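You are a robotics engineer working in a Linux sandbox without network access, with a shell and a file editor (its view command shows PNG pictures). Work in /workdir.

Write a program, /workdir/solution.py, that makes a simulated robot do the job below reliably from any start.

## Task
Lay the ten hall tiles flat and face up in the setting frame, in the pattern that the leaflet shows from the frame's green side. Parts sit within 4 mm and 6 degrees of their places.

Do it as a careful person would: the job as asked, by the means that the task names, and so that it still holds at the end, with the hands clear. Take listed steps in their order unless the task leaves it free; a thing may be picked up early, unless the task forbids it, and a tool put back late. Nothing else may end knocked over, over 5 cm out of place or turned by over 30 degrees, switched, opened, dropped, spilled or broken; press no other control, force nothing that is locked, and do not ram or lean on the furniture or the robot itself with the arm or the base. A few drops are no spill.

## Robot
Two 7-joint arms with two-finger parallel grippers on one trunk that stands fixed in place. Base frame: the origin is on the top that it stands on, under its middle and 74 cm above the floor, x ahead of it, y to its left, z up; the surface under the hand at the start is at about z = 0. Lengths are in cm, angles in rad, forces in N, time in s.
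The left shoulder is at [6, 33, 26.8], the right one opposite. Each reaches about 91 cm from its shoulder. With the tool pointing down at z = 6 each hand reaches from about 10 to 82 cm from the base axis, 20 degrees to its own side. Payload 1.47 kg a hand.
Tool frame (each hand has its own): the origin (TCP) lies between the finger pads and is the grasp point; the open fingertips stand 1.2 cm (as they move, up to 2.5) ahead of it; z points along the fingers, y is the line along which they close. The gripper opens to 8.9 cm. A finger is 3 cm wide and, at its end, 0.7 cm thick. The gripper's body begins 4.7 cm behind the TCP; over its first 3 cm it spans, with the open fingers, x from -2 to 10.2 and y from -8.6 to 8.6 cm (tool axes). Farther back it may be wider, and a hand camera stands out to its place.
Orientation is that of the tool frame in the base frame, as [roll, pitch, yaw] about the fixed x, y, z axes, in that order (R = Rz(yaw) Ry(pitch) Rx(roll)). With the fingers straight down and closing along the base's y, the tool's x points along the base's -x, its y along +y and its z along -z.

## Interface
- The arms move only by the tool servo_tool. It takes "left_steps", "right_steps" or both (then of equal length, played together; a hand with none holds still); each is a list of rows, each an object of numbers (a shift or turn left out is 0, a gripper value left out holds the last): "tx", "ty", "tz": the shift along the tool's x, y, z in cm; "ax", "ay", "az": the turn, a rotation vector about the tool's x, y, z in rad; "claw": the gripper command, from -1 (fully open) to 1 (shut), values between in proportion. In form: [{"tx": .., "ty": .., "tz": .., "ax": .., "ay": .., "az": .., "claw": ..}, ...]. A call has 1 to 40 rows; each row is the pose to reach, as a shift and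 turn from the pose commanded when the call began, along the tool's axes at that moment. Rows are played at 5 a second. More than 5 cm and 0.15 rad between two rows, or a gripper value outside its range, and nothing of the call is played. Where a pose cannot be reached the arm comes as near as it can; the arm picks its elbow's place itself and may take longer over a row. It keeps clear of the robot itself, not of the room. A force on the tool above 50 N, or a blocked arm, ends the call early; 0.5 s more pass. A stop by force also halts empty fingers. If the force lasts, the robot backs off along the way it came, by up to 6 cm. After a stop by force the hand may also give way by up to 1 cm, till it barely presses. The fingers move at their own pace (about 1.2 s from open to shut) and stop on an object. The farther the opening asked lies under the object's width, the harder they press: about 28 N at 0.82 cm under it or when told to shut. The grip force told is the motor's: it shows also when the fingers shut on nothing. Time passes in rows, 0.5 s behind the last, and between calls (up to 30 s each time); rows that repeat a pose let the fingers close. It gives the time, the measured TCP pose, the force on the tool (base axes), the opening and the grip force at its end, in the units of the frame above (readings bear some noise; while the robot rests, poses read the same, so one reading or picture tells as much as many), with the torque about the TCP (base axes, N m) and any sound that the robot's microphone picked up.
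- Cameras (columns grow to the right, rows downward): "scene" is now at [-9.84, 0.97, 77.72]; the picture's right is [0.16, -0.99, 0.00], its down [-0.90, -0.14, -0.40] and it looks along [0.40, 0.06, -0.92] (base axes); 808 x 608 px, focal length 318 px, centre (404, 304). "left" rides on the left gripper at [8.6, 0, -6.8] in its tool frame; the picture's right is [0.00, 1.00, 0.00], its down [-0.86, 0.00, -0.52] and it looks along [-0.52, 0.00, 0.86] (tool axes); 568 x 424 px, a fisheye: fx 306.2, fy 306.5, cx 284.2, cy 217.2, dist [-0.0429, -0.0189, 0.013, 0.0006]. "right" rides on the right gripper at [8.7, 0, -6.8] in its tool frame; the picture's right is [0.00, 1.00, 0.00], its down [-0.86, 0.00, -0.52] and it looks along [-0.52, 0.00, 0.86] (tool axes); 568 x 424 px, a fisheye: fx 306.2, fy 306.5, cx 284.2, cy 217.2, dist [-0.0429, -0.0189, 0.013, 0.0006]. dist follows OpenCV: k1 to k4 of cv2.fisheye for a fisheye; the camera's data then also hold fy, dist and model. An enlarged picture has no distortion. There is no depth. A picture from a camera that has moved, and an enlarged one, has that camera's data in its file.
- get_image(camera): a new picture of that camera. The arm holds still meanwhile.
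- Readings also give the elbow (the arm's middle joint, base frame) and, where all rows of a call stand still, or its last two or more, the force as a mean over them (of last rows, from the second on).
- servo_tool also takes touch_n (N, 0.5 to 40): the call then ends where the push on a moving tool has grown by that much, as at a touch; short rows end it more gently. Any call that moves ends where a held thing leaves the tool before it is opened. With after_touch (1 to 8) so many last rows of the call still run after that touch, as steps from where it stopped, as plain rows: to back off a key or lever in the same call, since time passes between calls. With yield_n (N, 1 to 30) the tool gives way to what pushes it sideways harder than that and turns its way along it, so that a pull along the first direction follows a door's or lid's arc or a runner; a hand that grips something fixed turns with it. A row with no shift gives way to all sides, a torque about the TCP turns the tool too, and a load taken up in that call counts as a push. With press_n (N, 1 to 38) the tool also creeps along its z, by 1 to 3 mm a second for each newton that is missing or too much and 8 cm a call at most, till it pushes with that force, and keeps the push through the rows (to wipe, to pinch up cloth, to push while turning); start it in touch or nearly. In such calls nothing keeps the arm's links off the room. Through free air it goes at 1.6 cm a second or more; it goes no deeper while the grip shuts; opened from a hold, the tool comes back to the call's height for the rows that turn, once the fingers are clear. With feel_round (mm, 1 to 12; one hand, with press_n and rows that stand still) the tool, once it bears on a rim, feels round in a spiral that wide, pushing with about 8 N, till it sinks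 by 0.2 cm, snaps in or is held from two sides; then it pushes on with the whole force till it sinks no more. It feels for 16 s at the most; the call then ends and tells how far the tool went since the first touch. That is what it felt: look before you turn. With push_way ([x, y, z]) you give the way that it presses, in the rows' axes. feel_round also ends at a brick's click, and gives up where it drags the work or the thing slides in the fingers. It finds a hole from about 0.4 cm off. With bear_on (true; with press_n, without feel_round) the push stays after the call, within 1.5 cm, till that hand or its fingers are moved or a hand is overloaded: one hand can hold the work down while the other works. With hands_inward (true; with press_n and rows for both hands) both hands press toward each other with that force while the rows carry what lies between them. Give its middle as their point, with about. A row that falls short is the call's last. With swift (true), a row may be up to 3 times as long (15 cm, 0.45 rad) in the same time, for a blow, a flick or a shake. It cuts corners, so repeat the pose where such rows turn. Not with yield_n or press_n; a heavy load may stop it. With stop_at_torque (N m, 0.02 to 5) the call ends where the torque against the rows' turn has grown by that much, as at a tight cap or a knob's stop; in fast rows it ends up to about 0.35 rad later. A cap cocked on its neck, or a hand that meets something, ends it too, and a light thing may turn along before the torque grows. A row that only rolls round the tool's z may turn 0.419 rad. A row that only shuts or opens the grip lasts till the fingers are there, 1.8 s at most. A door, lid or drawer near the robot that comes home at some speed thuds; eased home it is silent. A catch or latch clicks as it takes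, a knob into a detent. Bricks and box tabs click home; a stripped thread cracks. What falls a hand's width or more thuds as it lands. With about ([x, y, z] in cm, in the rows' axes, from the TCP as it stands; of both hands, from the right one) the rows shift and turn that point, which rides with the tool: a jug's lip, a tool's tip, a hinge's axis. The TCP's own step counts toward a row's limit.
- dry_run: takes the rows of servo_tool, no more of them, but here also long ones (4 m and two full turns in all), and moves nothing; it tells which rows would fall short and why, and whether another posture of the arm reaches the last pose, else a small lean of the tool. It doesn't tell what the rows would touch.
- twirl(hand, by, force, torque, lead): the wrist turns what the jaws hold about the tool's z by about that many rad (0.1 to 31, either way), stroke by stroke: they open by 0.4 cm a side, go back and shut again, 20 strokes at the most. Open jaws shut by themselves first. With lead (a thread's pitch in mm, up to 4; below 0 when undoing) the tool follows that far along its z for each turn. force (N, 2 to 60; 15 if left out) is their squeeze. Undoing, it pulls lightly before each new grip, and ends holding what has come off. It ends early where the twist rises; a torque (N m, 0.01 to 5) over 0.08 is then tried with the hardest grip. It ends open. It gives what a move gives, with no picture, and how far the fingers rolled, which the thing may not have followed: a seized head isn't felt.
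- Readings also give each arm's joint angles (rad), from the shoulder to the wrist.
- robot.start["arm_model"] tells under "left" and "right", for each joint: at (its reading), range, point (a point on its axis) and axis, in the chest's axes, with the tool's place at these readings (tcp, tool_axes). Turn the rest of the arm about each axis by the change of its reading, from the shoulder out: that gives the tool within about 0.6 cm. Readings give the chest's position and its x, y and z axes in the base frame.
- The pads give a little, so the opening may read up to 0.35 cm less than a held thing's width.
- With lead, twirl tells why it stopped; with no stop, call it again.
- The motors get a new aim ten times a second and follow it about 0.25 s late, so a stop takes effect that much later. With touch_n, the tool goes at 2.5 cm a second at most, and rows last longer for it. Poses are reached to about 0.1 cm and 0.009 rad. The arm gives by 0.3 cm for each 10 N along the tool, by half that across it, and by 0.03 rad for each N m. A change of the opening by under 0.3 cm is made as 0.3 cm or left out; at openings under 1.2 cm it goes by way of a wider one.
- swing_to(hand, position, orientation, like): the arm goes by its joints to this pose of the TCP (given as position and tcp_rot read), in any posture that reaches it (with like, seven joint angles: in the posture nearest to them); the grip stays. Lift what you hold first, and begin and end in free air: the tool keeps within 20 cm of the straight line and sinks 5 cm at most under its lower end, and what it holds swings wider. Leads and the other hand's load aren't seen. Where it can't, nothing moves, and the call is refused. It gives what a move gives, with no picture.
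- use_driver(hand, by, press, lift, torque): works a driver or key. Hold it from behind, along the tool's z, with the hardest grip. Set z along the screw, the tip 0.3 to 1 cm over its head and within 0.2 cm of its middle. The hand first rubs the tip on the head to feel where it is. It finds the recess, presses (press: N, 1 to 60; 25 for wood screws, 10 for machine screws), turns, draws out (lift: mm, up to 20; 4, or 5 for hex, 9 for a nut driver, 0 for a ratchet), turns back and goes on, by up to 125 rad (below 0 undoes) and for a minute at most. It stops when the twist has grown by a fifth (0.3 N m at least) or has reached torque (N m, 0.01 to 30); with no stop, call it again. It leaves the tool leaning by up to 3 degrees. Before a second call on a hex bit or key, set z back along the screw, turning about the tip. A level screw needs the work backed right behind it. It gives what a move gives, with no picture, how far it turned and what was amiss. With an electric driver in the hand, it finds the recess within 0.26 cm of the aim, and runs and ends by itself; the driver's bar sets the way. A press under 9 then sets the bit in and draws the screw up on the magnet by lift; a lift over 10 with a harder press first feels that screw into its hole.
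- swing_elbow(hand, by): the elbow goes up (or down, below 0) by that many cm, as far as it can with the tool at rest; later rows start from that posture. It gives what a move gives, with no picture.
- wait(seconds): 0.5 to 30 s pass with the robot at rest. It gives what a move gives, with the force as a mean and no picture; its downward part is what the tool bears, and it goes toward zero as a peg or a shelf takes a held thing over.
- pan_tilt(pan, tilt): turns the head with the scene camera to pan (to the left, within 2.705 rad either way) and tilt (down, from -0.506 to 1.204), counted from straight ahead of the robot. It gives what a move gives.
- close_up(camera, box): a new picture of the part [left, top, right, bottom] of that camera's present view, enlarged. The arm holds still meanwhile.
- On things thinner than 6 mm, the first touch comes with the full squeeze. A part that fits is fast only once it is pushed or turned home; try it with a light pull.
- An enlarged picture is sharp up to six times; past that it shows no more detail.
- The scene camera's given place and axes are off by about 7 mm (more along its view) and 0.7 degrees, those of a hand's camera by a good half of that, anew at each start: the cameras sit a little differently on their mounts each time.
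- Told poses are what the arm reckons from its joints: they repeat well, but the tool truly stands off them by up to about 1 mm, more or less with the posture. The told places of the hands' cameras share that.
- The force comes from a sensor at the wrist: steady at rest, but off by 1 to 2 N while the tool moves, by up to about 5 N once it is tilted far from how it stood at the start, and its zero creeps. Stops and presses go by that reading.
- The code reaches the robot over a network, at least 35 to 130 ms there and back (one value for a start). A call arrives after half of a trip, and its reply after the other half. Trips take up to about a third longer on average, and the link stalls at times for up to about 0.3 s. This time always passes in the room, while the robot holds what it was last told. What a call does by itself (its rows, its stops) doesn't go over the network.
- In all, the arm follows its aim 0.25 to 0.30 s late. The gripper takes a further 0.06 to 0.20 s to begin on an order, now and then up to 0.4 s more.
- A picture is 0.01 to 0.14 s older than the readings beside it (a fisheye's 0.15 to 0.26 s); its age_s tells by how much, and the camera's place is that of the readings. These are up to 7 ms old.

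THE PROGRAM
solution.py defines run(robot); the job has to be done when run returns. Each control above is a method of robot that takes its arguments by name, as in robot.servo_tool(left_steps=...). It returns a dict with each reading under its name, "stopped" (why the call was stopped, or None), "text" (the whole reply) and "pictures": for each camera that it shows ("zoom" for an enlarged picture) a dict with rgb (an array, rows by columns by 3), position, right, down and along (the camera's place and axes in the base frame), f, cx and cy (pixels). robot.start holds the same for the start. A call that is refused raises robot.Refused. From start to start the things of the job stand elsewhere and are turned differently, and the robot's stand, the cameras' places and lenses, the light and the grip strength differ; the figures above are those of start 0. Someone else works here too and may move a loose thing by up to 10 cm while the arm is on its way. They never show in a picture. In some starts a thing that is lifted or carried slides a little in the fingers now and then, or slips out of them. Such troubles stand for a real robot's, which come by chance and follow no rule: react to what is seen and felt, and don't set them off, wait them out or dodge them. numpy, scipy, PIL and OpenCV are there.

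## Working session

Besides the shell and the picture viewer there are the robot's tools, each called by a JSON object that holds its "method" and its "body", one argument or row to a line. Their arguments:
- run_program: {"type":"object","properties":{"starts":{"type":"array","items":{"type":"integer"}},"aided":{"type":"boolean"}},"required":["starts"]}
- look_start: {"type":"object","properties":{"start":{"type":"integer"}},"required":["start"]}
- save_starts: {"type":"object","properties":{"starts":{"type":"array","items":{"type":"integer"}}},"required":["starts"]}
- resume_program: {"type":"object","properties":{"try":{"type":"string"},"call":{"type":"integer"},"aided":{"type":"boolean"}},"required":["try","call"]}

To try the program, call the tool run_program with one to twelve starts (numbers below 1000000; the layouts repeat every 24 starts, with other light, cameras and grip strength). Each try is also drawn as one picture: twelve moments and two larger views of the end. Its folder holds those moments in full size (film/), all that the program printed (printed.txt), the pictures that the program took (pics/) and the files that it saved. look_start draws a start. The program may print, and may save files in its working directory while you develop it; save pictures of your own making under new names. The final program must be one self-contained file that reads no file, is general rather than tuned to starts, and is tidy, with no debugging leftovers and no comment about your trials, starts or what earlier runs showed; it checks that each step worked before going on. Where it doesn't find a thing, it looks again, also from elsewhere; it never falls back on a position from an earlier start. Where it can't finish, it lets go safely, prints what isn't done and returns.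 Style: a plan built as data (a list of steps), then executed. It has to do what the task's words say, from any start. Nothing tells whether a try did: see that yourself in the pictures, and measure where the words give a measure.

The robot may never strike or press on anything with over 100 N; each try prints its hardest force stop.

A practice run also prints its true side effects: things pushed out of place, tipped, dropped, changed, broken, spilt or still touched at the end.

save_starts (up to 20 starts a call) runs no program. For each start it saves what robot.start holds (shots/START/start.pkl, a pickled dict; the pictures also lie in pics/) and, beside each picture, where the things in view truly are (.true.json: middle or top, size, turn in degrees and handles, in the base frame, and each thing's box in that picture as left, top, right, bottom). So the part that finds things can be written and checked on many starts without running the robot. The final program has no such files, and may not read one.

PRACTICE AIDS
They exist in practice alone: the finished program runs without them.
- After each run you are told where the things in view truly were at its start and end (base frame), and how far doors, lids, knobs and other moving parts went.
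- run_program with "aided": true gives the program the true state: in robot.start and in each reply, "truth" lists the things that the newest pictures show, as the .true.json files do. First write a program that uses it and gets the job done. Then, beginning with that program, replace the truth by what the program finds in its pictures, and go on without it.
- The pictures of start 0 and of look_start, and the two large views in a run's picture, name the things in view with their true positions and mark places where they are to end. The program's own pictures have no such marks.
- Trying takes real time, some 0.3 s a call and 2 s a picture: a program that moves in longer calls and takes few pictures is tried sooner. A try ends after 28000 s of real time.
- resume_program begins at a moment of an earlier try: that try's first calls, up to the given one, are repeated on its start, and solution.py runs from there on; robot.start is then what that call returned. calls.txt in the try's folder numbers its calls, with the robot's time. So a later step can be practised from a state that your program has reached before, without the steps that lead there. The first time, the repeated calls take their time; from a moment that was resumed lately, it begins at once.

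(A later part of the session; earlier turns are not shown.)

```bash
cd /workdir/dev; head -470 parts/4_job.py
```

```text
# ---------------------------------------------------------------------------- holding tiles
GRIP_DEPTH = 0.65  # how far the fingertips reach down a tile's sides
CARRY_Z = 6.6      # height of a carried tile's face
LIFT = CARRY_Z - THICK
PITCHES = (0.0, 0.3, 0.55)
FLIP = 1.2, 0.0, 1.0  # pitch, place and depth of the low hold in which a face-down tile is turned over
MOST_LEAN = 0.85      # how far the tool may lean, any way, with its tips near the table
Hold = namedtuple("Hold", "arm turn pitch along depth up", defaults=[0.0, 0.0, GRIP_DEPTH, FACE])
Step = namedtuple("Step", "action arguments", defaults=[()])


def grasp(kind, hold):
    """The tool's pose in the axes of the tile that it holds. Pitched, it dips one corner of the fingertips."""
    corner = np.interp(hold.pitch, PITCHES, (1.5, 0.75, 0.25))
    return (top_of(kind, hold.up) @ shift(turn=(0, 0, hold.turn))
            @ shift(hold.along - corner, 0, -hold.depth - 0.3 * hold.pitch) @ DOWN
            @ shift(turn=(0, hold.pitch, 0)) @ shift(1.5, 0, -tip_ahead(width_of(kind, hold.up))))


def turns_of(tile):
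    return np.arange(0, 4, 2 if OUTLINE[tile.kind] is MITRED or EDGE_WAY[tile.up] else 1) * np.pi / 2


def same_hold(kind, one, other):
    return one.arm is other.arm and one.pitch == other.pitch and (one.turn == other.turn or OUTLINE[kind] is SQUARE)


def setting_down(kind, held):
    """How a held tile is put on the table at the origin: the tile as it will lie, and its pose as it is let go.

    Where the hand cannot lay it flat, it is let go leaning on one edge, so that it tips onto its back;
    where the hand cannot even turn it that far, it is laid face down."""
    fingers, flat = held[2, :3], shift(z=THICK)
    slope = max(0.0, np.arccos(np.clip(-fingers[2], -1, 1)) - MOST_LEAN)
    if slope > 1.25:
        pose = flat @ np.linalg.inv(top_of(kind, BACK))
        return Tile(kind, pose, up=BACK), pose
    way = max(np.vstack([np.eye(3)[:2], -np.eye(3)[:2]]), key=fingers.dot)
    pivot = way * (OUTLINE[kind] @ way[:2]).max()
    return Tile(kind, flat), shift(*pivot, turn=slope * np.cross((0, 0, 1), way)) @ shift(*-pivot) @ flat


def off_top(tile, tool, by):
    """A tool pose drawn back, square to the tile's uppermost side."""
    return shift(*by * (tile.pose @ top_of(tile.kind, tile.up))[:3, 2]) @ tool


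def fingertips(tool, opening, thick=0.7):
    """The corners of the two fingertips' ends."""
    return [carry(tool, raised(box(1.5, thick / 2, 0, side * (opening + thick) / 2), tip_ahead(opening)))
            for side in (1, -1)]


def lowest_tip(tool):
    """The middle of the lowest part of the shut fingertips."""
    tips = np.vstack(fingertips(tool, 0.0))
    return np.r_[tips[tips[:, 2] < tips[:, 2].min() + 0.1, :2].mean(0), tips[:, 2].min()]


def pressing_poses():
    """Tool poses that put the shut fingertips, or an edge of them, on the origin; and the cost of each."""
    poses = [(pose_at((0, 0, yaw)) @ DOWN @ shift(z=-tip_ahead(0)), 3 * abs(np.sin(yaw))) for yaw in EIGHT_WAYS]
    for lean, way, (x, y) in itertools.product((0.3, 0.6, 0.8), np.arange(16) * np.pi / 8, ((1, 0), (0, 1), (0, -1))):
        upright = pose_at((0, 0, way)) @ DOWN @ shift(turn=(-lean * y, lean * x, 0))
        poses.append((upright @ shift(1.5 * x, 0.7 * y, -tip_ahead(0)), 20 * lean))
    return map(np.array, zip(*poses))


def path_through(*corners, step=0.3):
    """Offsets, a step apart, that lead from where the tool is through these corners."""
    corners = np.array([(0, 0), *corners], float)
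    return np.vstack([np.linspace(a, b, int(np.linalg.norm(b - a) / step) + 2)[1:] for a, b in zip(corners, corners[1:])])


def name_of(slot):
    return f"{slot[1]} slot of the {slot[0]} bay"


EIGHT_WAYS = np.arange(8) * np.pi / 4
PRESSES, PRESS_COSTS = pressing_poses()
FRAME_SOLIDS = np.array([raised(box(*BOARD), BED_Z), raised(box(0.2, BAY), RAIL_Z)]
                        + [raised(box(RAILS[0], 0.9, 0, side * (RAILS[1] - 0.9)), RAIL_Z) for side in (1, -1)]
                        + [raised(box(0.9, RAILS[1], side * (RAILS[0] - 0.9)), RAIL_Z) for side in (1, -1)])


# ---------------------------------------------------------------------------- what is known
SURE = 0.68  # a tile's match that leaves no doubt


class Work:
    """Where the things are thought to be, and what follows from that."""

    def __init__(self):
        self.room = Room()
        self.pattern = None
        self.laid = {}     # slot: the tile's spot in the frame's axes
        self.tiles = []    # tiles that lie flat on the table
        self.strays = []   # tiles that lie tilted, on edge, or on the frame but in no slot
        self.missing = []  # (kind, point): tiles that were lost near a point
        self.phantoms = []  # faint matches that a close look has disproved
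        self.frame_lost = self.in_doubt = False
        self.views = []
        self.bases = []

    def on_frame(self, spot, z=LAID_Z):
        return pose_at(self.room.frame) @ pose_at(spot, z)

    def in_frame(self, pose):
        return spot_of(np.linalg.inv(pose_at(self.room.frame)) @ pose)

    def laid_tiles(self, but=None):
        return [Tile(self.pattern[slot], self.on_frame(spot)) for slot, spot in self.laid.items() if slot != but]

    def off_slot(self, tile, slot):
        """A tile's shift (frame axes) and turn from its place in a slot."""
        off = self.in_frame(tile.pose) - SLOTS[slot]
        repeats = 4 if OUTLINE[tile.kind] is SQUARE else 1
        return off[:2], wrap(repeats * off[2]) / repeats

    def slot_under(self, tile):
        """The empty slot of its kind that a tile lies nearly in, or None."""
        for slot in SLOTS:
            off, turn = self.off_slot(tile, slot)
            if (slot not in self.laid and self.pattern[slot] == tile.kind and tile.up == FACE
                    and np.linalg.norm(off) < 1.5 and abs(turn) < 0.3):
                return slot
        return None

    def solids(self, but=None):
        """The corners of the tiles and of the frame's parts."""
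        tiles = [corners_of(tile) for tile in self.tiles + self.strays + self.laid_tiles() if tile is not but]
        return tiles + [spread(self.room.frame, solid)[0] for solid in FRAME_SOLIDS]

    def obstacles(self, tile, above=0.0):
        """The outlines of the things, other than this tile, that stand higher than `above`."""
        solids = self.solids(tile) + [leaflet_corners(self.room.leaflet)]
        return [shadow(solid) for solid in solids if solid[:, 2].max() > above]

    def open_table(self, points, margin=0.0):
        """Whether ground points lie on the table and clear of all that stands on it, tiles apart."""
        room = self.room
        free = within(room.table, points, -4 - margin)
        for spot, half in ((room.frame, BOARD), (room.leaflet, (SHEET_WIDTH / 2, SHEET_FOOT))):
            local = carry(np.linalg.inv(pose_at(spot)), raised(points, 0))[..., :2]
            free &= np.linalg.norm(np.maximum(np.abs(local) - half, 0), axis=-1) > margin
        rounds = [(base, BASE_RADIUS) for base in self.bases] + [((0, 0), POST_RADIUS), (room.tub, TUB_RADIUS + 4)]
        for middle, radius in rounds:
            if middle is not None:
                free &= np.linalg.norm(points - middle, axis=-1) > radius + margin
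        return free

    def free_spots(self, tile, near):
        """Bare places on the table with room for a tile and the fingers, the nearest first."""
        spots = lattice(np.arange(0.0, 75, 3), np.arange(-90.0, 91, 3))
        spots = spots[self.open_table(spots, 6.5)]
        for outline in self.obstacles(tile):
            spots = spots[gap(box(0.1, 0.1), outline, spots) > 6.5]
        ring = spots[:, None] + 5 * heading(EIGHT_WAYS)
        spots = spots[wood_at(self.views, raised(ring, 0)).mean(1) > 0.6]
        return spots[np.argsort(np.linalg.norm(spots - near, axis=1))]

    def forget(self, tile):
        self.tiles, self.strays = ([old for old in group if old is not tile] for group in (self.tiles, self.strays))

    def lose(self, tile):
        self.forget(tile)
        self.missing.append((tile.kind, tile.pose[:2, 3]))

    def note(self, view, fresh=True, near=None):
        """Brings the list of tiles up to date from a view, or from the part of it that is near a point."""
        def wanted(points):
            return self.open_table(points) & (near is None or np.linalg.norm(points - near, axis=-1) < 17)

        view.hide(leaflet_corners(self.room.leaflet))
        if fresh:
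            self.tiles = [tile for tile in self.tiles if not is_gone(view, tile)]
        found = [tile for tile in find_tiles(view, wanted) if self.open_table(tile.pose[:2, 3])
                 and (tile.score > SURE or not any(distance(tile, phantom) < 2.5 for phantom in self.phantoms))]
        for tile in found:
            twins = [old for old in self.tiles if old not in found and old.kind == tile.kind
                     and (overlap(old, tile) or distance(old, tile) < 3)]
            if all(tile.score - tile.blur + 0.1 * fresh > old.score - old.blur for old in twins):
                self.tiles = [old for old in self.tiles if old not in twins] + [tile]
        return found

    def sight(self, view, tile):
        """The tile as a view from close by shows it now."""
        for seen in self.note(view, near=tile.pose[:2, 3]):
            if seen.kind == tile.kind and distance(seen, tile) < 2.5:
                self.tiles = [old for old in self.tiles if old is not tile and old is not seen
                              and not (old.kind == seen.kind and overlap(old, seen))] + [seen]
                return seen
        self.forget(tile)
        if tile.score <= SURE:
            self.phantoms.append(tile)
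        elif not is_gone(view, tile):
            self.lose(tile)
        raise Setback(f"the {tile.kind} tile is not where it was")

    def all_found(self, kind):
        """Whether every tile of a kind is laid or known for sure."""
        known = [tile for tile in self.tiles + self.strays + self.laid_tiles() if tile.kind == kind and tile.score > SURE]
        return len(known) >= list(self.pattern.values()).count(kind)

    def suspects(self, kind):
        """Points of the table, away from the known tiles, where the wide views show a tile's glaze or bare clay."""
        known = np.array([tile.pose[:2, 3] for tile in self.tiles + self.strays if tile.score > SURE] + [(0, 0)])
        points, wood = self.views[0].from_above("wood", THICK, 0.4)
        blobs = [cv2.GaussianBlur(view.from_above(colour, THICK, 0.4)[1], (0, 0), 2.5) * weight
                 for view in self.views for colour, weight in ((kind, 1.0), ("clay", 1.5))]
        apart = np.linalg.norm(points[..., None, :] - known, axis=-1).min(-1)
        likely = self.open_table(points, 0.5) & (apart > 6.5) & (cv2.blur(wood, (35, 35)) > 0.3)
        return peaks(points, np.max(blobs, 0) * likely, 0.35, 10)[:4]

    def follow_frame(self, *views):
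        """Measures the frame anew; tells how far it is from where it was."""
        before = self.room.frame
        fits = [fit_frame(view, before) for view in views]
        if all(spot is None for spot in fits):
            for view in views:
                view.hide(leaflet_corners(self.room.leaflet))
            rough, score = max(map(find_frame, views), key=lambda pair: pair[1])
            fits = [fit_frame(view, rough) for view in views] if score > 0.35 else []
        changes = [np.r_[spot[:2] - before[:2], wrap(spot[2] - before[2])] for spot in fits if spot is not None]
        if not changes:
            self.frame_lost = True
            raise Setback("the frame is not where it was")
        change = np.median(changes, 0)
        self.room.frame = before + change
        moved = np.linalg.norm(change[:2]) + 10 * abs(change[2])
        self.in_doubt |= bool(self.laid) and moved > 1.5
        return moved

    def packing_way(self, slot):
        """The direction (frame axes) that leads away from the slots of the bay that are still to be filled."""
        later = [SLOTS[other][:2] - (BAYS[slot[0]], 0) for other in SLOTS
                 if other[0] == slot[0] and other != slot and other not in self.laid]
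        away = -np.sum(later + [np.zeros(2)], 0)
        return away / max(np.linalg.norm(away), 1e-6)

    def seating(self, slot):
        """Offsets from a slot: clear of the laid tiles, clear of the rails too, and where most room is left."""
        outline = spread(SLOTS[slot], OUTLINE[self.pattern[slot]])[0]
        offsets = lattice(*[np.arange(-0.9, 0.91, 0.02)] * 2)
        to_rails = (BAY - np.abs(outline - (BAYS[slot[0]], 0) + offsets[:, None])).min((1, 2))
        to_tiles = np.min([gap(outline, spread(spot, OUTLINE[self.pattern[other]])[0], offsets)
                           for other, spot in self.laid.items()] + [np.ones(len(offsets))], 0)
        length, play = np.linalg.norm(offsets, axis=1), np.minimum(to_rails, to_tiles + 0.1)
        inside = np.argmax(np.minimum(play, 0.35) - 0.05 * length)
        entry = np.argmax(np.minimum(to_tiles, 0.5) - 0.05 * np.linalg.norm(offsets - offsets[inside], axis=1))
        rail_gap = 0.2 if (slot[0], "middle") in self.laid else 0.03
        packed = np.minimum(to_tiles - 0.03, 0) + np.minimum(to_rails - rail_gap, 0) + np.minimum(0.15 - length, 0)
        way = self.packing_way(slot)
        rest = np.argmax(10 * packed + offsets @ way - 0.3 * length) if way.any() else inside
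        return offsets[entry], offsets[inside], offsets[rest]


def is_gone(view, tile):
    face = carry(tile.pose, raised(rim(0.6 * OUTLINE[tile.kind], 0.5, 0.1)[0], 0))
    return view.pixel_size(tile.pose[:3, 3]) < 0.3 and view.match("wood", face).mean() > 0.7


# ---------------------------------------------------------------------------- choosing the steps
class Planner:
    """Turns what is known into the next few steps."""

    def __init__(self, work, arms):
        self.work, self.arms = work, arms
        self.refused = []         # (arm, pose) that did not work out
        self.settled = Counter()  # slot: how often its tile has been rubbed in
        self.dead_ends = 0
        self.random = np.random.default_rng(0)

    def allowed(self, arm, pose):
        return not any(other is arm and np.linalg.norm((pose - bad)[:3, 3]) < 1.5
                       and np.abs((pose - bad)[:3, :3]).max() < 0.15 for other, bad in self.refused)

    @staticmethod
    def effort(arm, tools):
        """For each tool pose, a cost that grows near the limits of room, reach and wrist."""
        room, own = np.min([arm.margins(poses) for poses in (tools, lifted(tools, LIFT))], 0)
        roll = np.abs([arm.posture_of(tool)[3] for tool in tools])
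        cost = 8 * np.maximum(0, 5 - room) + 8 * np.maximum(0, 3 - own) + 2 * roll + 40 * np.maximum(0, roll - 2.5)
        return np.where((room > 1) & (own > 0), cost, np.inf)

    @staticmethod
    def swap_cost(arm):
        return 20 * (not arm.other.is_parked) + 15 * (not arm.calibrated)

    def brushes(self, tile, tool):
        """Whether the hand, where it leans far over, comes near other tiles or the frame."""
        return tool[2, 2] > -0.8 and any(gap(box(radius, radius, x, y), outline)[0] < 1.0
                                         for (x, y, z), radius in zip(carry(tool, HAND[:, :3]), HAND[:, 3])
                                         for outline in self.work.obstacles(tile, z - radius - 2.5))

    def holds(self, tile, pitch, along=0.0, depth=GRIP_DEPTH):
        """The holds on a tile that an arm can reach, each with its cost."""
        found = []
        for arm in self.arms:
            holds = [Hold(arm, turn, pitch, along, depth, tile.up) for turn in turns_of(tile)]
            tools = np.array([tile.pose @ grasp(tile.kind, hold) for hold in holds])
            found += [(hold, cost) for hold, tool, cost in zip(holds, tools, self.effort(arm, tools))
                      if cost < np.inf and self.allowed(arm, tool) and not (pitch > PITCHES[-1] and self.brushes(tile, tool))]
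        return found

    def finger_play(self, tile, hold):
        """How far each finger can stand off the tile as it comes down beside it; 0 where there is no room."""
        tool = tile.pose @ grasp(tile.kind, hold)
        for play in (1.2, 0.8, 0.5, 0.3):
            tips = fingertips(tool, width_of(tile.kind, hold.up) + 2 * play)
            if all(tip[:, 2].min() > 0.1 and gap(shadow(tip), outline)[0] > 0.3 * play + 0.1
                   for tip in tips for outline in self.work.obstacles(tile, tip[:, 2].min() - 0.05)):
                return play
        return 0.0

    def pickings(self, tiles, *manner):
        """The ways to pick up these tiles, as (cost, tile, hold), the cheapest first."""
        found = []
        for tile in tiles:
            for hold, cost in self.holds(tile, *manner):
                if play := self.finger_play(tile, hold):
                    cost += self.swap_cost(hold.arm) + 0.3 * np.linalg.norm(tile.pose[:2, 3] - self.work.room.frame[:2])
                    found.append((cost + 30 * (1.2 - play) + 150 * max(0, 0.75 - tile.score), tile, hold))
        return sorted(found, key=lambda option: option[0])

    def put_spot(self, tile, arm, held, near, seats=()):
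        """Where a held tile can be put down, so that it can then be taken in one of the holds `seats`; or None."""
        lying, release = setting_down(tile.kind, held)
        if lying.up == BACK:
            seats = [Hold(other, turn, *FLIP, BACK) for other in self.arms for turn in turns_of(lying)]
        spots = np.array([(*spot, yaw) for spot in self.work.free_spots(tile, near)[:240] for yaw in EIGHT_WAYS])
        for part in np.array_split(spots, len(spots) // 120 + 1) if len(spots) else ():
            places = np.array([pose_at(spot) for spot in part])
            tools, flat = places @ release @ np.linalg.inv(held), places @ lying.pose
            after = [self.effort(seat.arm, flat @ grasp(tile.kind, seat)) for seat in seats] or [0]
            costs = self.effort(arm, tools) + np.min(after, 0) + 0.3 * np.linalg.norm(part[:, :2] - part[0, :2], axis=1)
            for best in np.argsort(costs)[:np.sum(costs < 18)]:
                if (self.allowed(arm, tools[best]) and not self.brushes(tile, tools[best])
                        and (lying.up == FACE or self.holds(Tile(tile.kind, flat[best], up=BACK), *FLIP))):
                    return part[best]
        return None

    def press_way(self, options):
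        """The best of some (cost, tile, path) for drawing a tile along by its face, as (arm, tile, press, path)."""
        ways = []
        for (cost, tile, path), arm in itertools.product(options, self.arms):
            top = tile.pose @ top_of(tile.kind, tile.up)
            presses = pose_at(spot_of(top), top[2, 3]) @ PRESSES
            costs = np.maximum(self.effort(arm, presses), self.effort(arm, shift(*path[-1]) @ presses))
            costs += cost + PRESS_COSTS + self.swap_cost(arm) / 3
            ways += [(costs[i], (arm, tile, presses[i], path)) for i in np.flatnonzero(costs < np.inf)]
        return next((way for _, way in sorted(ways, key=lambda way: way[0]) if self.allowed(way[0], way[2])), None)

    def drags(self, tile):
        """Free ways over the table to where the tile can be picked up, as (cost, tile, path)."""
        outline, obstacles = footprint(tile), self.work.obstacles(tile)
        for length, angle in itertools.product((4, 7, 10, 14, 19), np.arange(16) * np.pi / 8):
            path = path_through(length * heading(angle), step=0.5)
            corners = self.work.open_table(outline + path[:, None], 0.6)
            if (any(gap(outline, other, path).min() < min(0.8, gap(outline, other)[0] - 0.01)
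                    or gap(outline, other, path[-1:])[0] < 1.5 for other in obstacles)
                    or np.any(corners < corners[0]) or not self.work.open_table(tile.pose[:2, 3] + path[-1], 3)):
                continue
            if any(cost < 12 for _, cost in self.holds(Tile(tile.kind, shift(*path[-1]) @ tile.pose), 0.0)):
                yield length + 100 * (1 - tile.score), tile, path

    def shoves(self, tile):
        """Short ways that may free a stray tile's sides for the fingers, as (cost, tile, path)."""
        moves = np.vstack([length * heading(np.arange(16) * np.pi / 8) for length in (1.5, 3.0)])
        outline, heights = footprint(tile), corners_of(tile)[:, 2]
        room = [gap(outline, other, moves) for other in self.work.obstacles(tile, heights.max() - 1.2)]
        bumps = [gap(outline, other, moves) - min(0, gap(outline, other)[0])
                 for other in self.work.obstacles(tile, heights.min() + 0.4)]
        merit = np.minimum(np.min(room, 0), 1.5) + 2 * np.minimum(np.min(bumps, 0), 0)
        merit += self.random.normal(0, 0.3, len(moves))
        return [(-10 * merit[i], tile, path_through(moves[i])) for i in np.argsort(-merit)[:3]]

    def settling(self, tile, slot):
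        """The way to rub a tile that lies nearly in its slot down into it: there, round and against its neighbours."""
        there = -self.work.off_slot(tile, slot)[0]
        rounds = [there + radius * heading(angle) for radius in (0.3, 0.55) for angle in EIGHT_WAYS]
        path = path_through(there, *rounds, there, there + 0.7 * self.work.packing_way(slot))
        return self.press_way([(0, tile, spread(self.work.room.frame * (0, 0, 1), path)[0])])

    def stray_steps(self, tile):
        slot = self.work.slot_under(tile)
        if slot is not None and self.settled[slot] < 2 and (way := self.settling(tile, slot)):
            self.settled[slot] += 1
            return [Step("settle", (slot, *way)), Step("check_laid", (slot, way[0]))]
        manners = [(pitch, along, depth) for pitch in PITCHES[:2] for depth in (GRIP_DEPTH, 0.4)
                   for along in (0, 1.2, -1.2, 2.4, -2.4)]
        for manner in [FLIP] * (tile.up == BACK) + manners:
            for _, _, hold in self.pickings([tile], *manner):
                held = np.linalg.inv(grasp(tile.kind, hold))
                if (spot := self.put_spot(tile, hold.arm, held, tile.pose[:2, 3])) is not None:
                    return [Step("take_stray", (tile, hold)), Step("put_down", (hold.arm, spot))]
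        if way := self.press_way(self.shoves(tile)):
            return [Step("shove", way)]
        return self.start_afresh(tile.kind, f"a fallen {tile.kind} tile is out of reach")

    def start_afresh(self, kind, trouble):
        """With no way left, everything is looked at anew, a few times."""
        self.dead_ends += 1
        if self.dead_ends > 4:
            raise Stuck(trouble)
        self.refused, self.work.strays = [], [tile for tile in self.work.strays if tile.kind != kind]
        return [Step("hunt", (kind,))]

    def mending_steps(self):
        """What has to be put right before the laying can go on."""
        work = self.work
        if work.frame_lost:
            return [Step("survey")]
        for arm in self.arms:
            if arm.load is not None:
                return [Step("put_aside", (arm,))]
        if work.missing:
            return [Step("find_lost", work.missing[-1])]
        if work.strays:
            return self.stray_steps(max(work.strays, key=lambda tile: tile.pose[2, 3]))
        return [Step("inspect")] if work.in_doubt else []

    def laying_steps(self, slot):
        """What brings a tile into the slot, or else nearer to where it can be taken for it."""
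        kind = self.work.pattern[slot]
        tiles = [tile for tile in self.work.tiles if tile.kind == kind]
        if not tiles:
            return [Step("hunt", (kind,))]
        seated = Tile(kind, self.work.on_frame(SLOTS[slot]))
        seats = next(filter(None, (self.holds(seated, pitch) for pitch in PITCHES)), [])
        direct = [(cost + seat_cost, tile, hold, seat) for pitch in {seat.pitch for seat, _ in seats}
                  for cost, tile, hold in self.pickings(tiles, pitch)
                  for seat, seat_cost in seats if same_hold(kind, hold, seat)]
        if direct:
            _, tile, hold, seat = min(direct, key=lambda option: option[0])
            return [Step("try_reach", (slot, seat)), Step("take", (tile, hold)), Step("set_in", (slot, seat)),
                    Step("check_laid", (slot, seat.arm))]
        for pitch in PITCHES if seats else ():
            for _, tile, hold in self.pickings(tiles, pitch):
                between = (tile.pose[:2, 3] + seated.pose[:2, 3]) / 2
                held = np.linalg.inv(grasp(kind, hold))
                if (spot := self.put_spot(tile, hold.arm, held, between, [seat for seat, _ in seats])) is not None:
                    return [Step("take", (tile, hold)), Step("put_down", (hold.arm, spot))]
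            if pitch == 0 and (way := self.press_way([drag for tile in tiles
                                                      for drag in itertools.islice(self.drags(tile), 10)])):
                return [Step("drag", way)]
        return self.start_afresh(kind, f"no {kind} tile can be brought to the {name_of(slot)}")


# ---------------------------------------------------------------------------- the steps
class Job:
    def __init__(self, robot):
        self.robot, self.readings, self.work = robot, dict(robot.start), Work()
        self.room = self.work.room
        self.arms = [Arm(robot, self.readings, name, self.room) for name in ("left", "right")]
        self.arms[0].other, self.arms[1].other = self.arms[::-1]
        self.work.bases = [arm.base for arm in self.arms]
        self.planner = Planner(self.work, self.arms)
        self.scene_mount, self.scene_tint = np.zeros(6), None

    def perform(self, step):
        return getattr(self, step.action)(*step.arguments)

    def lay(self, slot):
        """Takes the next steps towards filling this slot and those before it; tells whether none are left."""
        order = list(SLOTS)
        due = [other for other in order[:order.index(slot) + 1] if other not in self.work.laid]
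        steps = self.planner.mending_steps() or due and self.planner.laying_steps(due[0])
        for step in steps:
            self.perform(step)
```

```bash
cd /workdir/dev; tail -n +471 parts/4_job.py
```

```text
        return not steps

    # ------------------------------------------------------------------------ moving
    def way_to(self, arm, pose, then):
        """Rows to a pose; an empty hand that has no way there tries again from its parked posture."""
        rows = arm.route(pose, then)
        if rows is None and arm.load is None and not arm.is_parked:
            self.park(arm)
            rows = arm.route(pose, then)
        if rows is None:
            self.planner.refused += [(arm, pose) for pose in (pose, *then)]
            raise Setback(f"the {arm.name} arm has no way there")
        return rows

    def travel(self, arm, pose, then=(), opening=None):
        if not arm.follow(self.way_to(arm, pose, then), opening):
            raise Setback(f"the {arm.name} arm was stopped on its way")

    @staticmethod
    def park(arm):
        if not arm.is_parked:
            rows = arm.route(arm.poses_of(arm.parked)[0])
            if rows is None or not arm.follow(rows):
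                arm.follow(arm.line(lifted(arm.aim, max(0.0, 36 - arm.aim[2, 3]))))
        if arm.aim[2, 3] > 30 and (not arm.is_parked or abs(arm.joints[2]) > 1):
            arm.swing_home()
        if not arm.is_parked:
            raise Setback(f"the {arm.name} arm does not get out of the way")

    def park_both(self):
        for arm in self.arms:
            self.park(arm)

    def call_up(self, arm):
        """Gets the other arm out of this one's way, and this one's camera ready."""
        self.park(arm.other)
        if not arm.calibrated:
            self.calibrate(arm)

    def leave_start(self):
        """Both hands go up and back, out of the way of everything, and the head turns to the table."""
        for arm in self.arms:
            start = arm.posture
            raised_up = np.array([start[0], 32, 45, start[3], 0, 0])
            if not arm.follow(arm.sweep([start, raised_up, arm.parked])):
                self.park(arm)
        self.readings.update(self.robot.pan_tilt(pan=0.0, tilt=1.1))

    def get_clear(self):
        """After a setback: notes a tile that slipped, and lifts the fingers off the work."""
        for arm in self.arms:
            if arm.load is not None and arm.opening < arm.load.width - 0.4:
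                self.work.missing.append((arm.load.kind, arm.tool[:2, 3]))
                arm.load = None
            elif arm.load is None and arm.aim[2, 3] < 7:
                arm.grip(min(arm.opening + 0.6, FULL_OPENING))
            height = 8.5 if arm.load is not None else 11.0
            if arm.aim[2, 3] < height - 0.5:
                arm.follow(arm.line(lifted(arm.aim, height - arm.aim[2, 3])))

    def give_up(self):
        """Sets down what is held, and takes the hands away as far as they will go."""
        for arm in self.arms:
            if arm.load is not None:
                arm.feel(lifted(arm.aim, -corners_of(Tile(arm.load.kind, arm.aim @ arm.load.held))[:, 2].min()))
                self.let_go(arm)
        self.get_clear()
        for arm in self.arms:
            with contextlib.suppress(Setback, self.robot.Refused):
                self.park(arm)

    # ------------------------------------------------------------------------ looking
    def scene(self, points=None):
        """The head camera's view, or a close-up of these points."""
        view = View(self.robot.get_image(camera="scene")["pictures"]["scene"], self.scene_tint, self.scene_mount)
        self.scene_tint = view.tint
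        if points is None:
            return view
        pixels = np.clip(view.pixels(points), 0, np.array(view.seen.shape[::-1]) - 1)
        part = [int(value) for value in (*pixels.min(0), *pixels.max(0))]
        return View(self.robot.close_up(camera="scene", box=part)["pictures"]["zoom"], view.tint, self.scene_mount)

    def survey(self):
        """From the parked arms and the head: finds the leaflet, the table, the tub, the frame and the tiles."""
        room, work = self.room, self.work
        for arm in self.arms:
            if arm.load is not None:
                self.put_aside(arm)
        self.park_both()
        work.views = views = [self.scene(), *(arm.look() for arm in self.arms)]
        leaflet = next((spot for spot in map(find_leaflet, views) if spot is not None), None)
        if leaflet is None:
            raise Setback("the leaflet is not in sight")
        for view in views:
            view.hide(leaflet_corners(leaflet))
        room.leaflet, room.table = leaflet, find_table(views, leaflet)
        room.tub = next((spot for spot in (find_tub(view, room.table) for view in views) if spot is not None), None)
        frame, score = max(map(find_frame, views), key=lambda pair: pair[1])
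        if score < 0.55:
            raise Setback("the frame is not in sight")
        room.frame, work.frame_lost, work.tiles = frame, False, []
        for view in views:
            work.note(view, fresh=False)

    def read_leaflet(self):
        around = spread(self.room.leaflet, on_sheet(box(9, 6.5, *PANEL_MIDDLE)))[0]
        self.work.pattern = read_pattern(self.scene(around), self.room.leaflet)
        if self.work.pattern is None:
            self.survey()
            raise Setback("the leaflet's pattern is unclear")

    def look_from(self, arm, point, roll, height, opening):
        """A view of a ground point from as nearly above it as the hand can get at this roll; or None."""
        out = point - arm.base
        wanted = out - 2.5 * heading(np.arctan2(out[1], out[0]) + roll)
        spots = wanted + lattice(*[np.arange(-12.0, 13, 3)] * 2)
        spots = spots[np.argsort(np.linalg.norm(spots - wanted, axis=1))]
        poses = arm.poses_of([(np.arctan2(y, x), np.hypot(x, y), height, roll, 0, 0) for x, y in spots])
        room, own = arm.margins(poses)
        for pose in poses[(room > 4) & (own > 1.5)][:3]:
            if (rows := arm.route(pose)) is not None and arm.follow(rows, opening):
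                return arm.look()
        return None

    def nearest_arm(self, point):
        return min(self.arms, key=lambda arm: max(0, abs(np.linalg.norm(point - arm.base) - 42) - 15)
                   + 0.01 * np.linalg.norm(point - arm.base) + Planner.swap_cost(arm) / 8)

    def look_round(self, point):
        """Views of a ground point from three sides."""
        arm = self.nearest_arm(point)
        self.call_up(arm)
        rolls = np.copysign(2.0, arm.posture[3]) * np.array([1, 0, -1])
        views = [view for roll in rolls if (view := self.look_from(arm, point, roll, 13, FULL_OPENING)) is not None]
        if len(views) < 2:
            raise Setback(f"the {arm.name} hand cannot get a look at the place")
        for view in views:
            view.hide(leaflet_corners(self.room.leaflet))
        return views

    def calibrate(self, arm):
        """Finds how the hand's camera sits, from views of the frame with the hand turned all round."""
        self.park(arm.other)
        shots = ((-5, 0, 15), (5, -2.3, 11), (-5, -0.8, 11), (5, 0.8, 13), (-5, 2.3, 11))
        views = [self.look_from(arm, self.work.on_frame((x, 0, 0))[:2, 3], roll, z, 3.0) for x, roll, z in shots]
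        views = [view for view in views if view is not None]
        if len(views) >= 3:
            mount, frame, share = fit_mount(views, self.room.frame, (2, 2, 0.1))
            if share > 0.55:
                arm.mount, arm.calibrated, self.room.frame = mount, True, frame
                return
        self.survey()
        raise Setback(f"the {arm.name} hand's views of the frame disagree")

    def align_cameras(self):
        """Calibrates the hand nearest to the frame, then the head camera by the frame as that hand saw it."""
        self.calibrate(self.nearest_arm(self.room.frame[:2]))
        self.park_both()
        mount, _, share = fit_mount([self.scene()], self.room.frame, (0.05, 0.05, 0.003))
        if share > 0.5 and np.all(np.abs(mount) < 4 * MOUNT_LEEWAY):
            self.scene_mount = mount
        self.survey()

    def hunt(self, kind):
        """Looks for tiles: from the parked arms, round each arm's base, at anything odd, and on the frame."""
        work = self.work
        self.survey()
        for arm, bearing in itertools.product(self.arms, (0.4, -1.1, 1.2, -0.4)):
            if not work.all_found(kind):
                self.park(arm.other)
                view = self.look_from(arm, arm.base + 28 * heading(bearing * arm.side), 0, 28, FULL_OPENING)
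                if view is not None:
                    work.note(view)
                    work.views.append(view)
        for point in work.suspects(kind) + [work.on_frame((middle, 0, 0))[:2, 3] for middle in BAYS.values()]:
            if not work.all_found(kind):
                with contextlib.suppress(Setback):
                    self.find_near(kind, point, 0.6)
        if not any(tile.kind == kind for tile in work.tiles + work.strays):
            self.planner.start_afresh(kind, f"no {kind} tile is to be found")

    def find_near(self, kind, point, least):
        """Looks for a tile that may lie in any way near a point, and notes how it lies if it matches well enough."""
        work = self.work
        for _ in range(2):
            views = self.look_round(point)
            if np.linalg.norm(point - self.room.frame[:2]) < 12:
                work.follow_frame(*views)
            known = work.laid_tiles() + work.tiles + work.strays
            tile = find_stray(views, kind, known, point, Relief(work.solids(), point))
            if tile.score < 0.35:
                return
            point, before = tile.pose[:2, 3], point
            if np.linalg.norm(point - before) < 4.5:
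                break
        if tile.score < least:
            return
        top = tile.pose @ top_of(kind, tile.up)
        on_table = abs(top[2, 3] - height_of(kind, tile.up)) < 0.35 and top[2, 2] > 0.98
        if on_table:
            tile.pose = pose_at(spot_of(top), height_of(kind, tile.up)) @ np.linalg.inv(top_of(kind, tile.up))
        if on_table and tile.up == FACE:
            work.tiles.append(Tile(kind, tile.pose, tile.score, 0.2))
        else:
            work.strays.append(tile)
            work.in_doubt |= bool(work.laid) and not work.open_table(point)

    def find_lost(self, kind, point):
        self.work.missing.pop()
        self.find_near(kind, point, 0.45)

    def inspect(self):
        """Looks the laid tiles over; one that is not in its place no longer counts as laid."""
        work, amiss = self.work, {}
        for bay, middle in BAYS.items():
            slots = [slot for slot in work.laid if slot[0] == bay]
            if slots:
                views = self.look_round(work.on_frame((middle, 0, 0))[:2, 3])
                work.follow_frame(*views)
            for slot in slots:
                tile = refit_laid(views, Tile(work.pattern[slot], work.on_frame(work.laid[slot])), work.laid_tiles(slot))
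                off, turn = work.off_slot(tile, slot)
                print(slot, "insp", round(tile.score, 2), off.round(2), round(turn, 3), (work.laid[slot] - SLOTS[slot])[:2].round(2))  # DEV
                if tile.score < 0.3 or np.linalg.norm(off) > 0.5 or abs(turn) > 0.1:
                    amiss[slot] = tile
        for slot, tile in amiss.items():
            print(f"The tile of the {name_of(slot)} is not in its place.")
            del work.laid[slot]
            work.lose(tile)
        work.in_doubt = bool(amiss)

    # ------------------------------------------------------------------------ handling tiles
    def try_reach(self, slot, seat):
        self.call_up(seat.arm)
        tool = self.work.on_frame(SLOTS[slot]) @ grasp(self.work.pattern[slot], seat)
        self.way_to(seat.arm, lifted(tool, CARRY_Z - LAID_Z), [tool])

    def close_on(self, tile, hold, play):
        """Brings the fingers down beside a tile and shuts them on it."""
        arm, width = hold.arm, width_of(tile.kind, hold.up)
        tool = tile.pose @ grasp(tile.kind, hold)
        over = off_top(tile, tool, hold.depth + 1.15)
        if not (arm.follow(arm.line(over), width + 2 * play) and arm.feel(tool, step=0.25)):
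            if not self.readings["stopped"]:
                self.planner.refused.append((arm, tool))
                raise Setback(f"the {arm.name} arm falls short of the {tile.kind} tile")
            if arm.tool[2, 3] > tool[2, 3] + 0.35:
                self.work.lose(tile)
                raise Setback(f"the fingers met something beside the {tile.kind} tile")
        arm.grip(width - 1.0)
        if abs(arm.opening - width) > 0.3:
            self.work.lose(tile)
            raise Setback(f"the grip on the {tile.kind} tile failed")
        self.work.forget(tile)
        return Load(tile, np.linalg.inv(arm.tool) @ shift(*(arm.tool - tool)[:2, 3]) @ tile.pose, width)

    def lift(self, arm, load):
        arm.load = load
        bottom = corners_of(Tile(load.kind, arm.aim @ load.held))[:, 2].min()
        arm.move(lifted(arm.aim, LIFT + 3 * (load.up == BACK) - bottom))
        self.check_load(arm)

    def take(self, tile, hold):
        arm, kind = hold.arm, tile.kind
        self.call_up(arm)
        tool = tile.pose @ grasp(kind, hold)
        self.travel(arm, lifted(tool, LIFT), [tool], WIDTH[kind] + 2.4)
        seen = self.work.sight(arm.look(), tile)
        turned = wrap(spot_of(seen.pose)[2] - spot_of(tile.pose)[2])
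        if OUTLINE[kind] is SQUARE:
            quarters = round(turned / (np.pi / 2)) * np.pi / 2
            seen.pose, turned = seen.pose @ shift(turn=(0, 0, -quarters)), turned - quarters
        play = self.planner.finger_play(seen, hold)
        if abs(turned) > 0.3 or not play or not arm.suits([seen.pose @ grasp(kind, hold)])[0]:
            raise Setback(f"the {kind} tile lies otherwise than it seemed")
        load = self.close_on(seen, hold, play)
        if not load.learn(arm.look(), arm.tool):
            self.work.lose(seen)
            raise Setback(f"the {kind} tile does not sit in the fingers as it should")
        self.lift(arm, load)

    def take_stray(self, tile, hold):
        arm, play = hold.arm, self.planner.finger_play(tile, hold)
        self.call_up(arm)
        tool = tile.pose @ grasp(tile.kind, hold)
        self.travel(arm, off_top(tile, tool, LIFT), [tool], width_of(tile.kind, hold.up) + 2 * play)
        self.lift(arm, self.close_on(tile, hold, play))

    @staticmethod
    def check_load(arm):
        if arm.opening < arm.load.width - 0.4:
            raise Setback(f"the {arm.load.kind} tile slipped out of the fingers")

    @staticmethod
    def let_go(arm):
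        arm.grip(arm.load.width + 0.7)
        arm.load = None

    def put_down(self, arm, spot):
        """Sets the held tile down on the table."""
        load = arm.load
        lying, release = setting_down(load.kind, load.held)
        tool = pose_at(spot) @ release @ np.linalg.inv(load.held)
        self.travel(arm, lifted(tool, LIFT + 3 * (load.up != lying.up)), [tool])
        arm.move(lifted(tool, 2.6))
        arm.feel(lifted(tool, -0.2), step=0.25)
        self.check_load(arm)
        if arm.tool[2, 3] > tool[2, 3] + 1.1:
            self.planner.refused.append((arm, tool))
            raise Setback(f"something lies where the {load.kind} tile was to be put")
        self.let_go(arm)
        tile = Tile(load.kind, pose_at(spot) @ lying.pose, 0.8, 0.3, lying.up)
        if load.up == FACE:
            self.work.tiles.append(tile)
        else:
            self.work.lose(tile)
        arm.move(arm.aim @ shift(z=-2.5), step=0.7)
        arm.move(lifted(arm.aim, 3.0))

    def put_aside(self, arm):
        load = arm.load
        spot = self.planner.put_spot(load, arm, load.held, load.origin)
        if spot is None:
            raise Stuck(f"there is no place to put the {load.kind} tile down")
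        self.put_down(arm, spot)

    def press_along(self, arm, tile, press, path):
        """From above a tile: puts the shut fingertips on it and draws it along; tells how far they went."""
        arm.move(lifted(press, 1.8), 0.0)
        arm.grip(0.0)
        idle = arm.force[2]
        if arm.feel(lifted(press, -0.6), step=0.2) or arm.tool[2, 3] > press[2, 3] + 1.2:
            self.work.lose(tile)
            raise Setback(f"the fingertips did not find the {tile.kind} tile's face")
        self.work.forget(tile)
        start = arm.tool[:2, 3]
        arm.rub(path, idle)
        went = arm.tool[:2, 3] - start
        arm.follow(arm.line(lifted(arm.aim, 4.0)))
        return went

    def hover_over(self, arm, press, path, opening):
        self.call_up(arm)
        self.travel(arm, lifted(press, 4.5), [press, shift(*path[-1]) @ press], opening)

    def drag(self, arm, tile, press, path):
        self.hover_over(arm, press, path, 4.0)
        view = arm.look()
        if view.sample(view.seen, corners_of(tile)).mean() > 0.7 or is_gone(view, tile):
            seen = self.work.sight(view, tile)
            press, tile = shift(*(seen.pose - tile.pose)[:2, 3]) @ press, seen
        went = self.press_along(arm, tile, press, path)
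        self.work.tiles.append(Tile(tile.kind, shift(*went) @ tile.pose, tile.score, 0.3))

    def shove(self, arm, tile, press, path):
        self.hover_over(arm, press, path, 0.0)
        self.work.lose(Tile(tile.kind, shift(*self.press_along(arm, tile, press, path)) @ tile.pose))

    def settle(self, slot, arm, tile, press, path):
        self.hover_over(arm, press, path, 0.0)
        self.press_along(arm, tile, press, path)
        self.work.laid[slot] = SLOTS[slot] + (*0.15 * self.work.packing_way(slot), 0)

    def seat_tool(self, arm, slot, turn, offset, bottom):
        """The tool's pose over a slot: the tile's underside at `bottom`, or as near as the fingertips allow."""
        pose = self.work.on_frame(SLOTS[slot] + (*offset, turn), bottom + THICK)
        tool = pose @ np.linalg.inv(arm.load.held)
        tips = fingertips(tool, arm.load.width, 1.3)
        beside = any(gap(shadow(tip), footprint(tile))[0] < 0.1 for tip in tips for tile in self.work.laid_tiles())
        return lifted(tool, max(0.0, (LAID_Z if beside else RAIL_Z) + 0.13 - np.vstack(tips)[:, 2].min()))

    def enter(self, arm, slot, turn, offset):
        """Lowers the held tile between the laid ones, to just over the rails; tells whether it got there."""
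        for _ in range(3):
            hover = self.seat_tool(arm, slot, turn, offset, LIFT)
            if np.abs(hover - arm.aim)[:2].max() > 0.3:
                self.travel(arm, hover, [lifted(hover, BED_Z - LIFT)])
            view = arm.look()
            self.check_load(arm)
            arm.load.track(view, arm.tool)
            view.hide(corners_of(Tile(arm.load.kind, arm.tool @ arm.load.held)))
            if self.work.follow_frame(view) < 0.7:
                break
        else:
            raise Setback("the frame does not keep still")
        arm.move(self.seat_tool(arm, slot, turn, offset, LAID_Z + 1.0))
        tool = self.seat_tool(arm, slot, turn, offset, RAIL_Z + 0.25)
        if arm.feel(tool, 3.0, 0.15) or arm.tool[2, 3] < tool[2, 3] + 0.3:
            return True
        self.check_load(arm)
        arm.move(lifted(arm.aim, hover[2, 3] - arm.aim[2, 3]))
        return False

    def set_in(self, slot, seat):
        """Lowers the held tile in with room all round, eases it against its neighbours and lets go."""
        arm, work = seat.arm, self.work
        turn = round(wrap(spot_of(np.linalg.inv(grasp(arm.load.kind, seat) @ arm.load.held))[2]) / (np.pi / 2)) * np.pi / 2
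        entry, inside, rest = work.seating(slot)
        if not any(self.enter(arm, slot, turn, entry + aside * heading(SLOTS[slot][2])) for aside in (0, 0, 0.3, -0.3)):
            work.in_doubt = True
            raise Setback(f"the tile does not go into the {name_of(slot)}")
        for offset, bottom in ((inside, RAIL_Z + 0.25), (inside, BED_Z + 0.08), (rest, BED_Z + 0.08)):
            goal = self.seat_tool(arm, slot, turn, offset, bottom)
            if np.abs(goal - arm.aim).max() > 0.1:
                arm.feel(goal, 3.0, 0.12)
                self.check_load(arm)
        for _ in range(3):
            error = (goal - arm.tool)[:3, 3] * (1, 1, 0)
            if np.abs(error).max() < 0.06 or not arm.feel(shift(*np.clip(0.7 * error, -0.1, 0.1)) @ arm.aim, 3.0):
                break
        self.check_load(arm)
        work.laid[slot] = work.in_frame(arm.tool @ arm.load.held) - (0, 0, turn)
        self.planner.settled[slot] = 0
        self.let_go(arm)
        arm.follow(arm.line(lifted(arm.aim, 2.0)))

    def check_laid(self, slot, arm):
        """Pats the tile with the shut fingertips: it lies flat if they meet it at the right height."""
        work = self.work
        tile = Tile(work.pattern[slot], work.on_frame(work.laid[slot]))
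        touch = shift(*tile.pose[:3, 3] - lowest_tip(arm.aim)) @ arm.aim
        arm.follow([lifted(touch, 2.0)] * 2, 0.0)
        arm.grip(0.0)
        touched = not arm.feel(lifted(touch, -0.4), step=0.15)
        height = lowest_tip(arm.tool)[2] + 0.03 * arm.force[2]
        print(slot, "pat", touched, round(height - LAID_Z, 2))  # DEV
        if not touched or abs(height - LAID_Z) > 0.3:
            del work.laid[slot]
            work.lose(tile)
            raise Setback(f"the tile does not lie flat in the {name_of(slot)}")
        arm.move(lifted(touch, 2.6))


# ---------------------------------------------------------------------------- the plan
TRIES = 30
PLAN = [Step("leave_start"), Step("survey"), Step("read_leaflet"), Step("align_cameras"),
        *(Step("lay", (slot,)) for slot in SLOTS),
        Step("inspect"), Step("lay", (list(SLOTS)[-1],)), Step("park_both")]


def carry_out(job, step):
    """Repeats a step of the plan until it is done."""
    for _ in range(TRIES):
        try:
            if job.perform(step) is not False:
                return
        except (Setback, job.robot.Refused) as setback:
            print("Trying again:", setback)
            job.get_clear()
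    raise Stuck(f"the step '{step.action}' keeps failing")


def run(robot):
    job = Job(robot)
    try:
        for step in PLAN:
            carry_out(job, step)
        print("All ten tiles are laid.")
    except Stuck as reason:
        print(f"Stopped: {reason}.")
        job.give_up()
        print("Not laid:", ", ".join(name_of(slot) for slot in SLOTS if slot not in job.work.laid) or "none")
```

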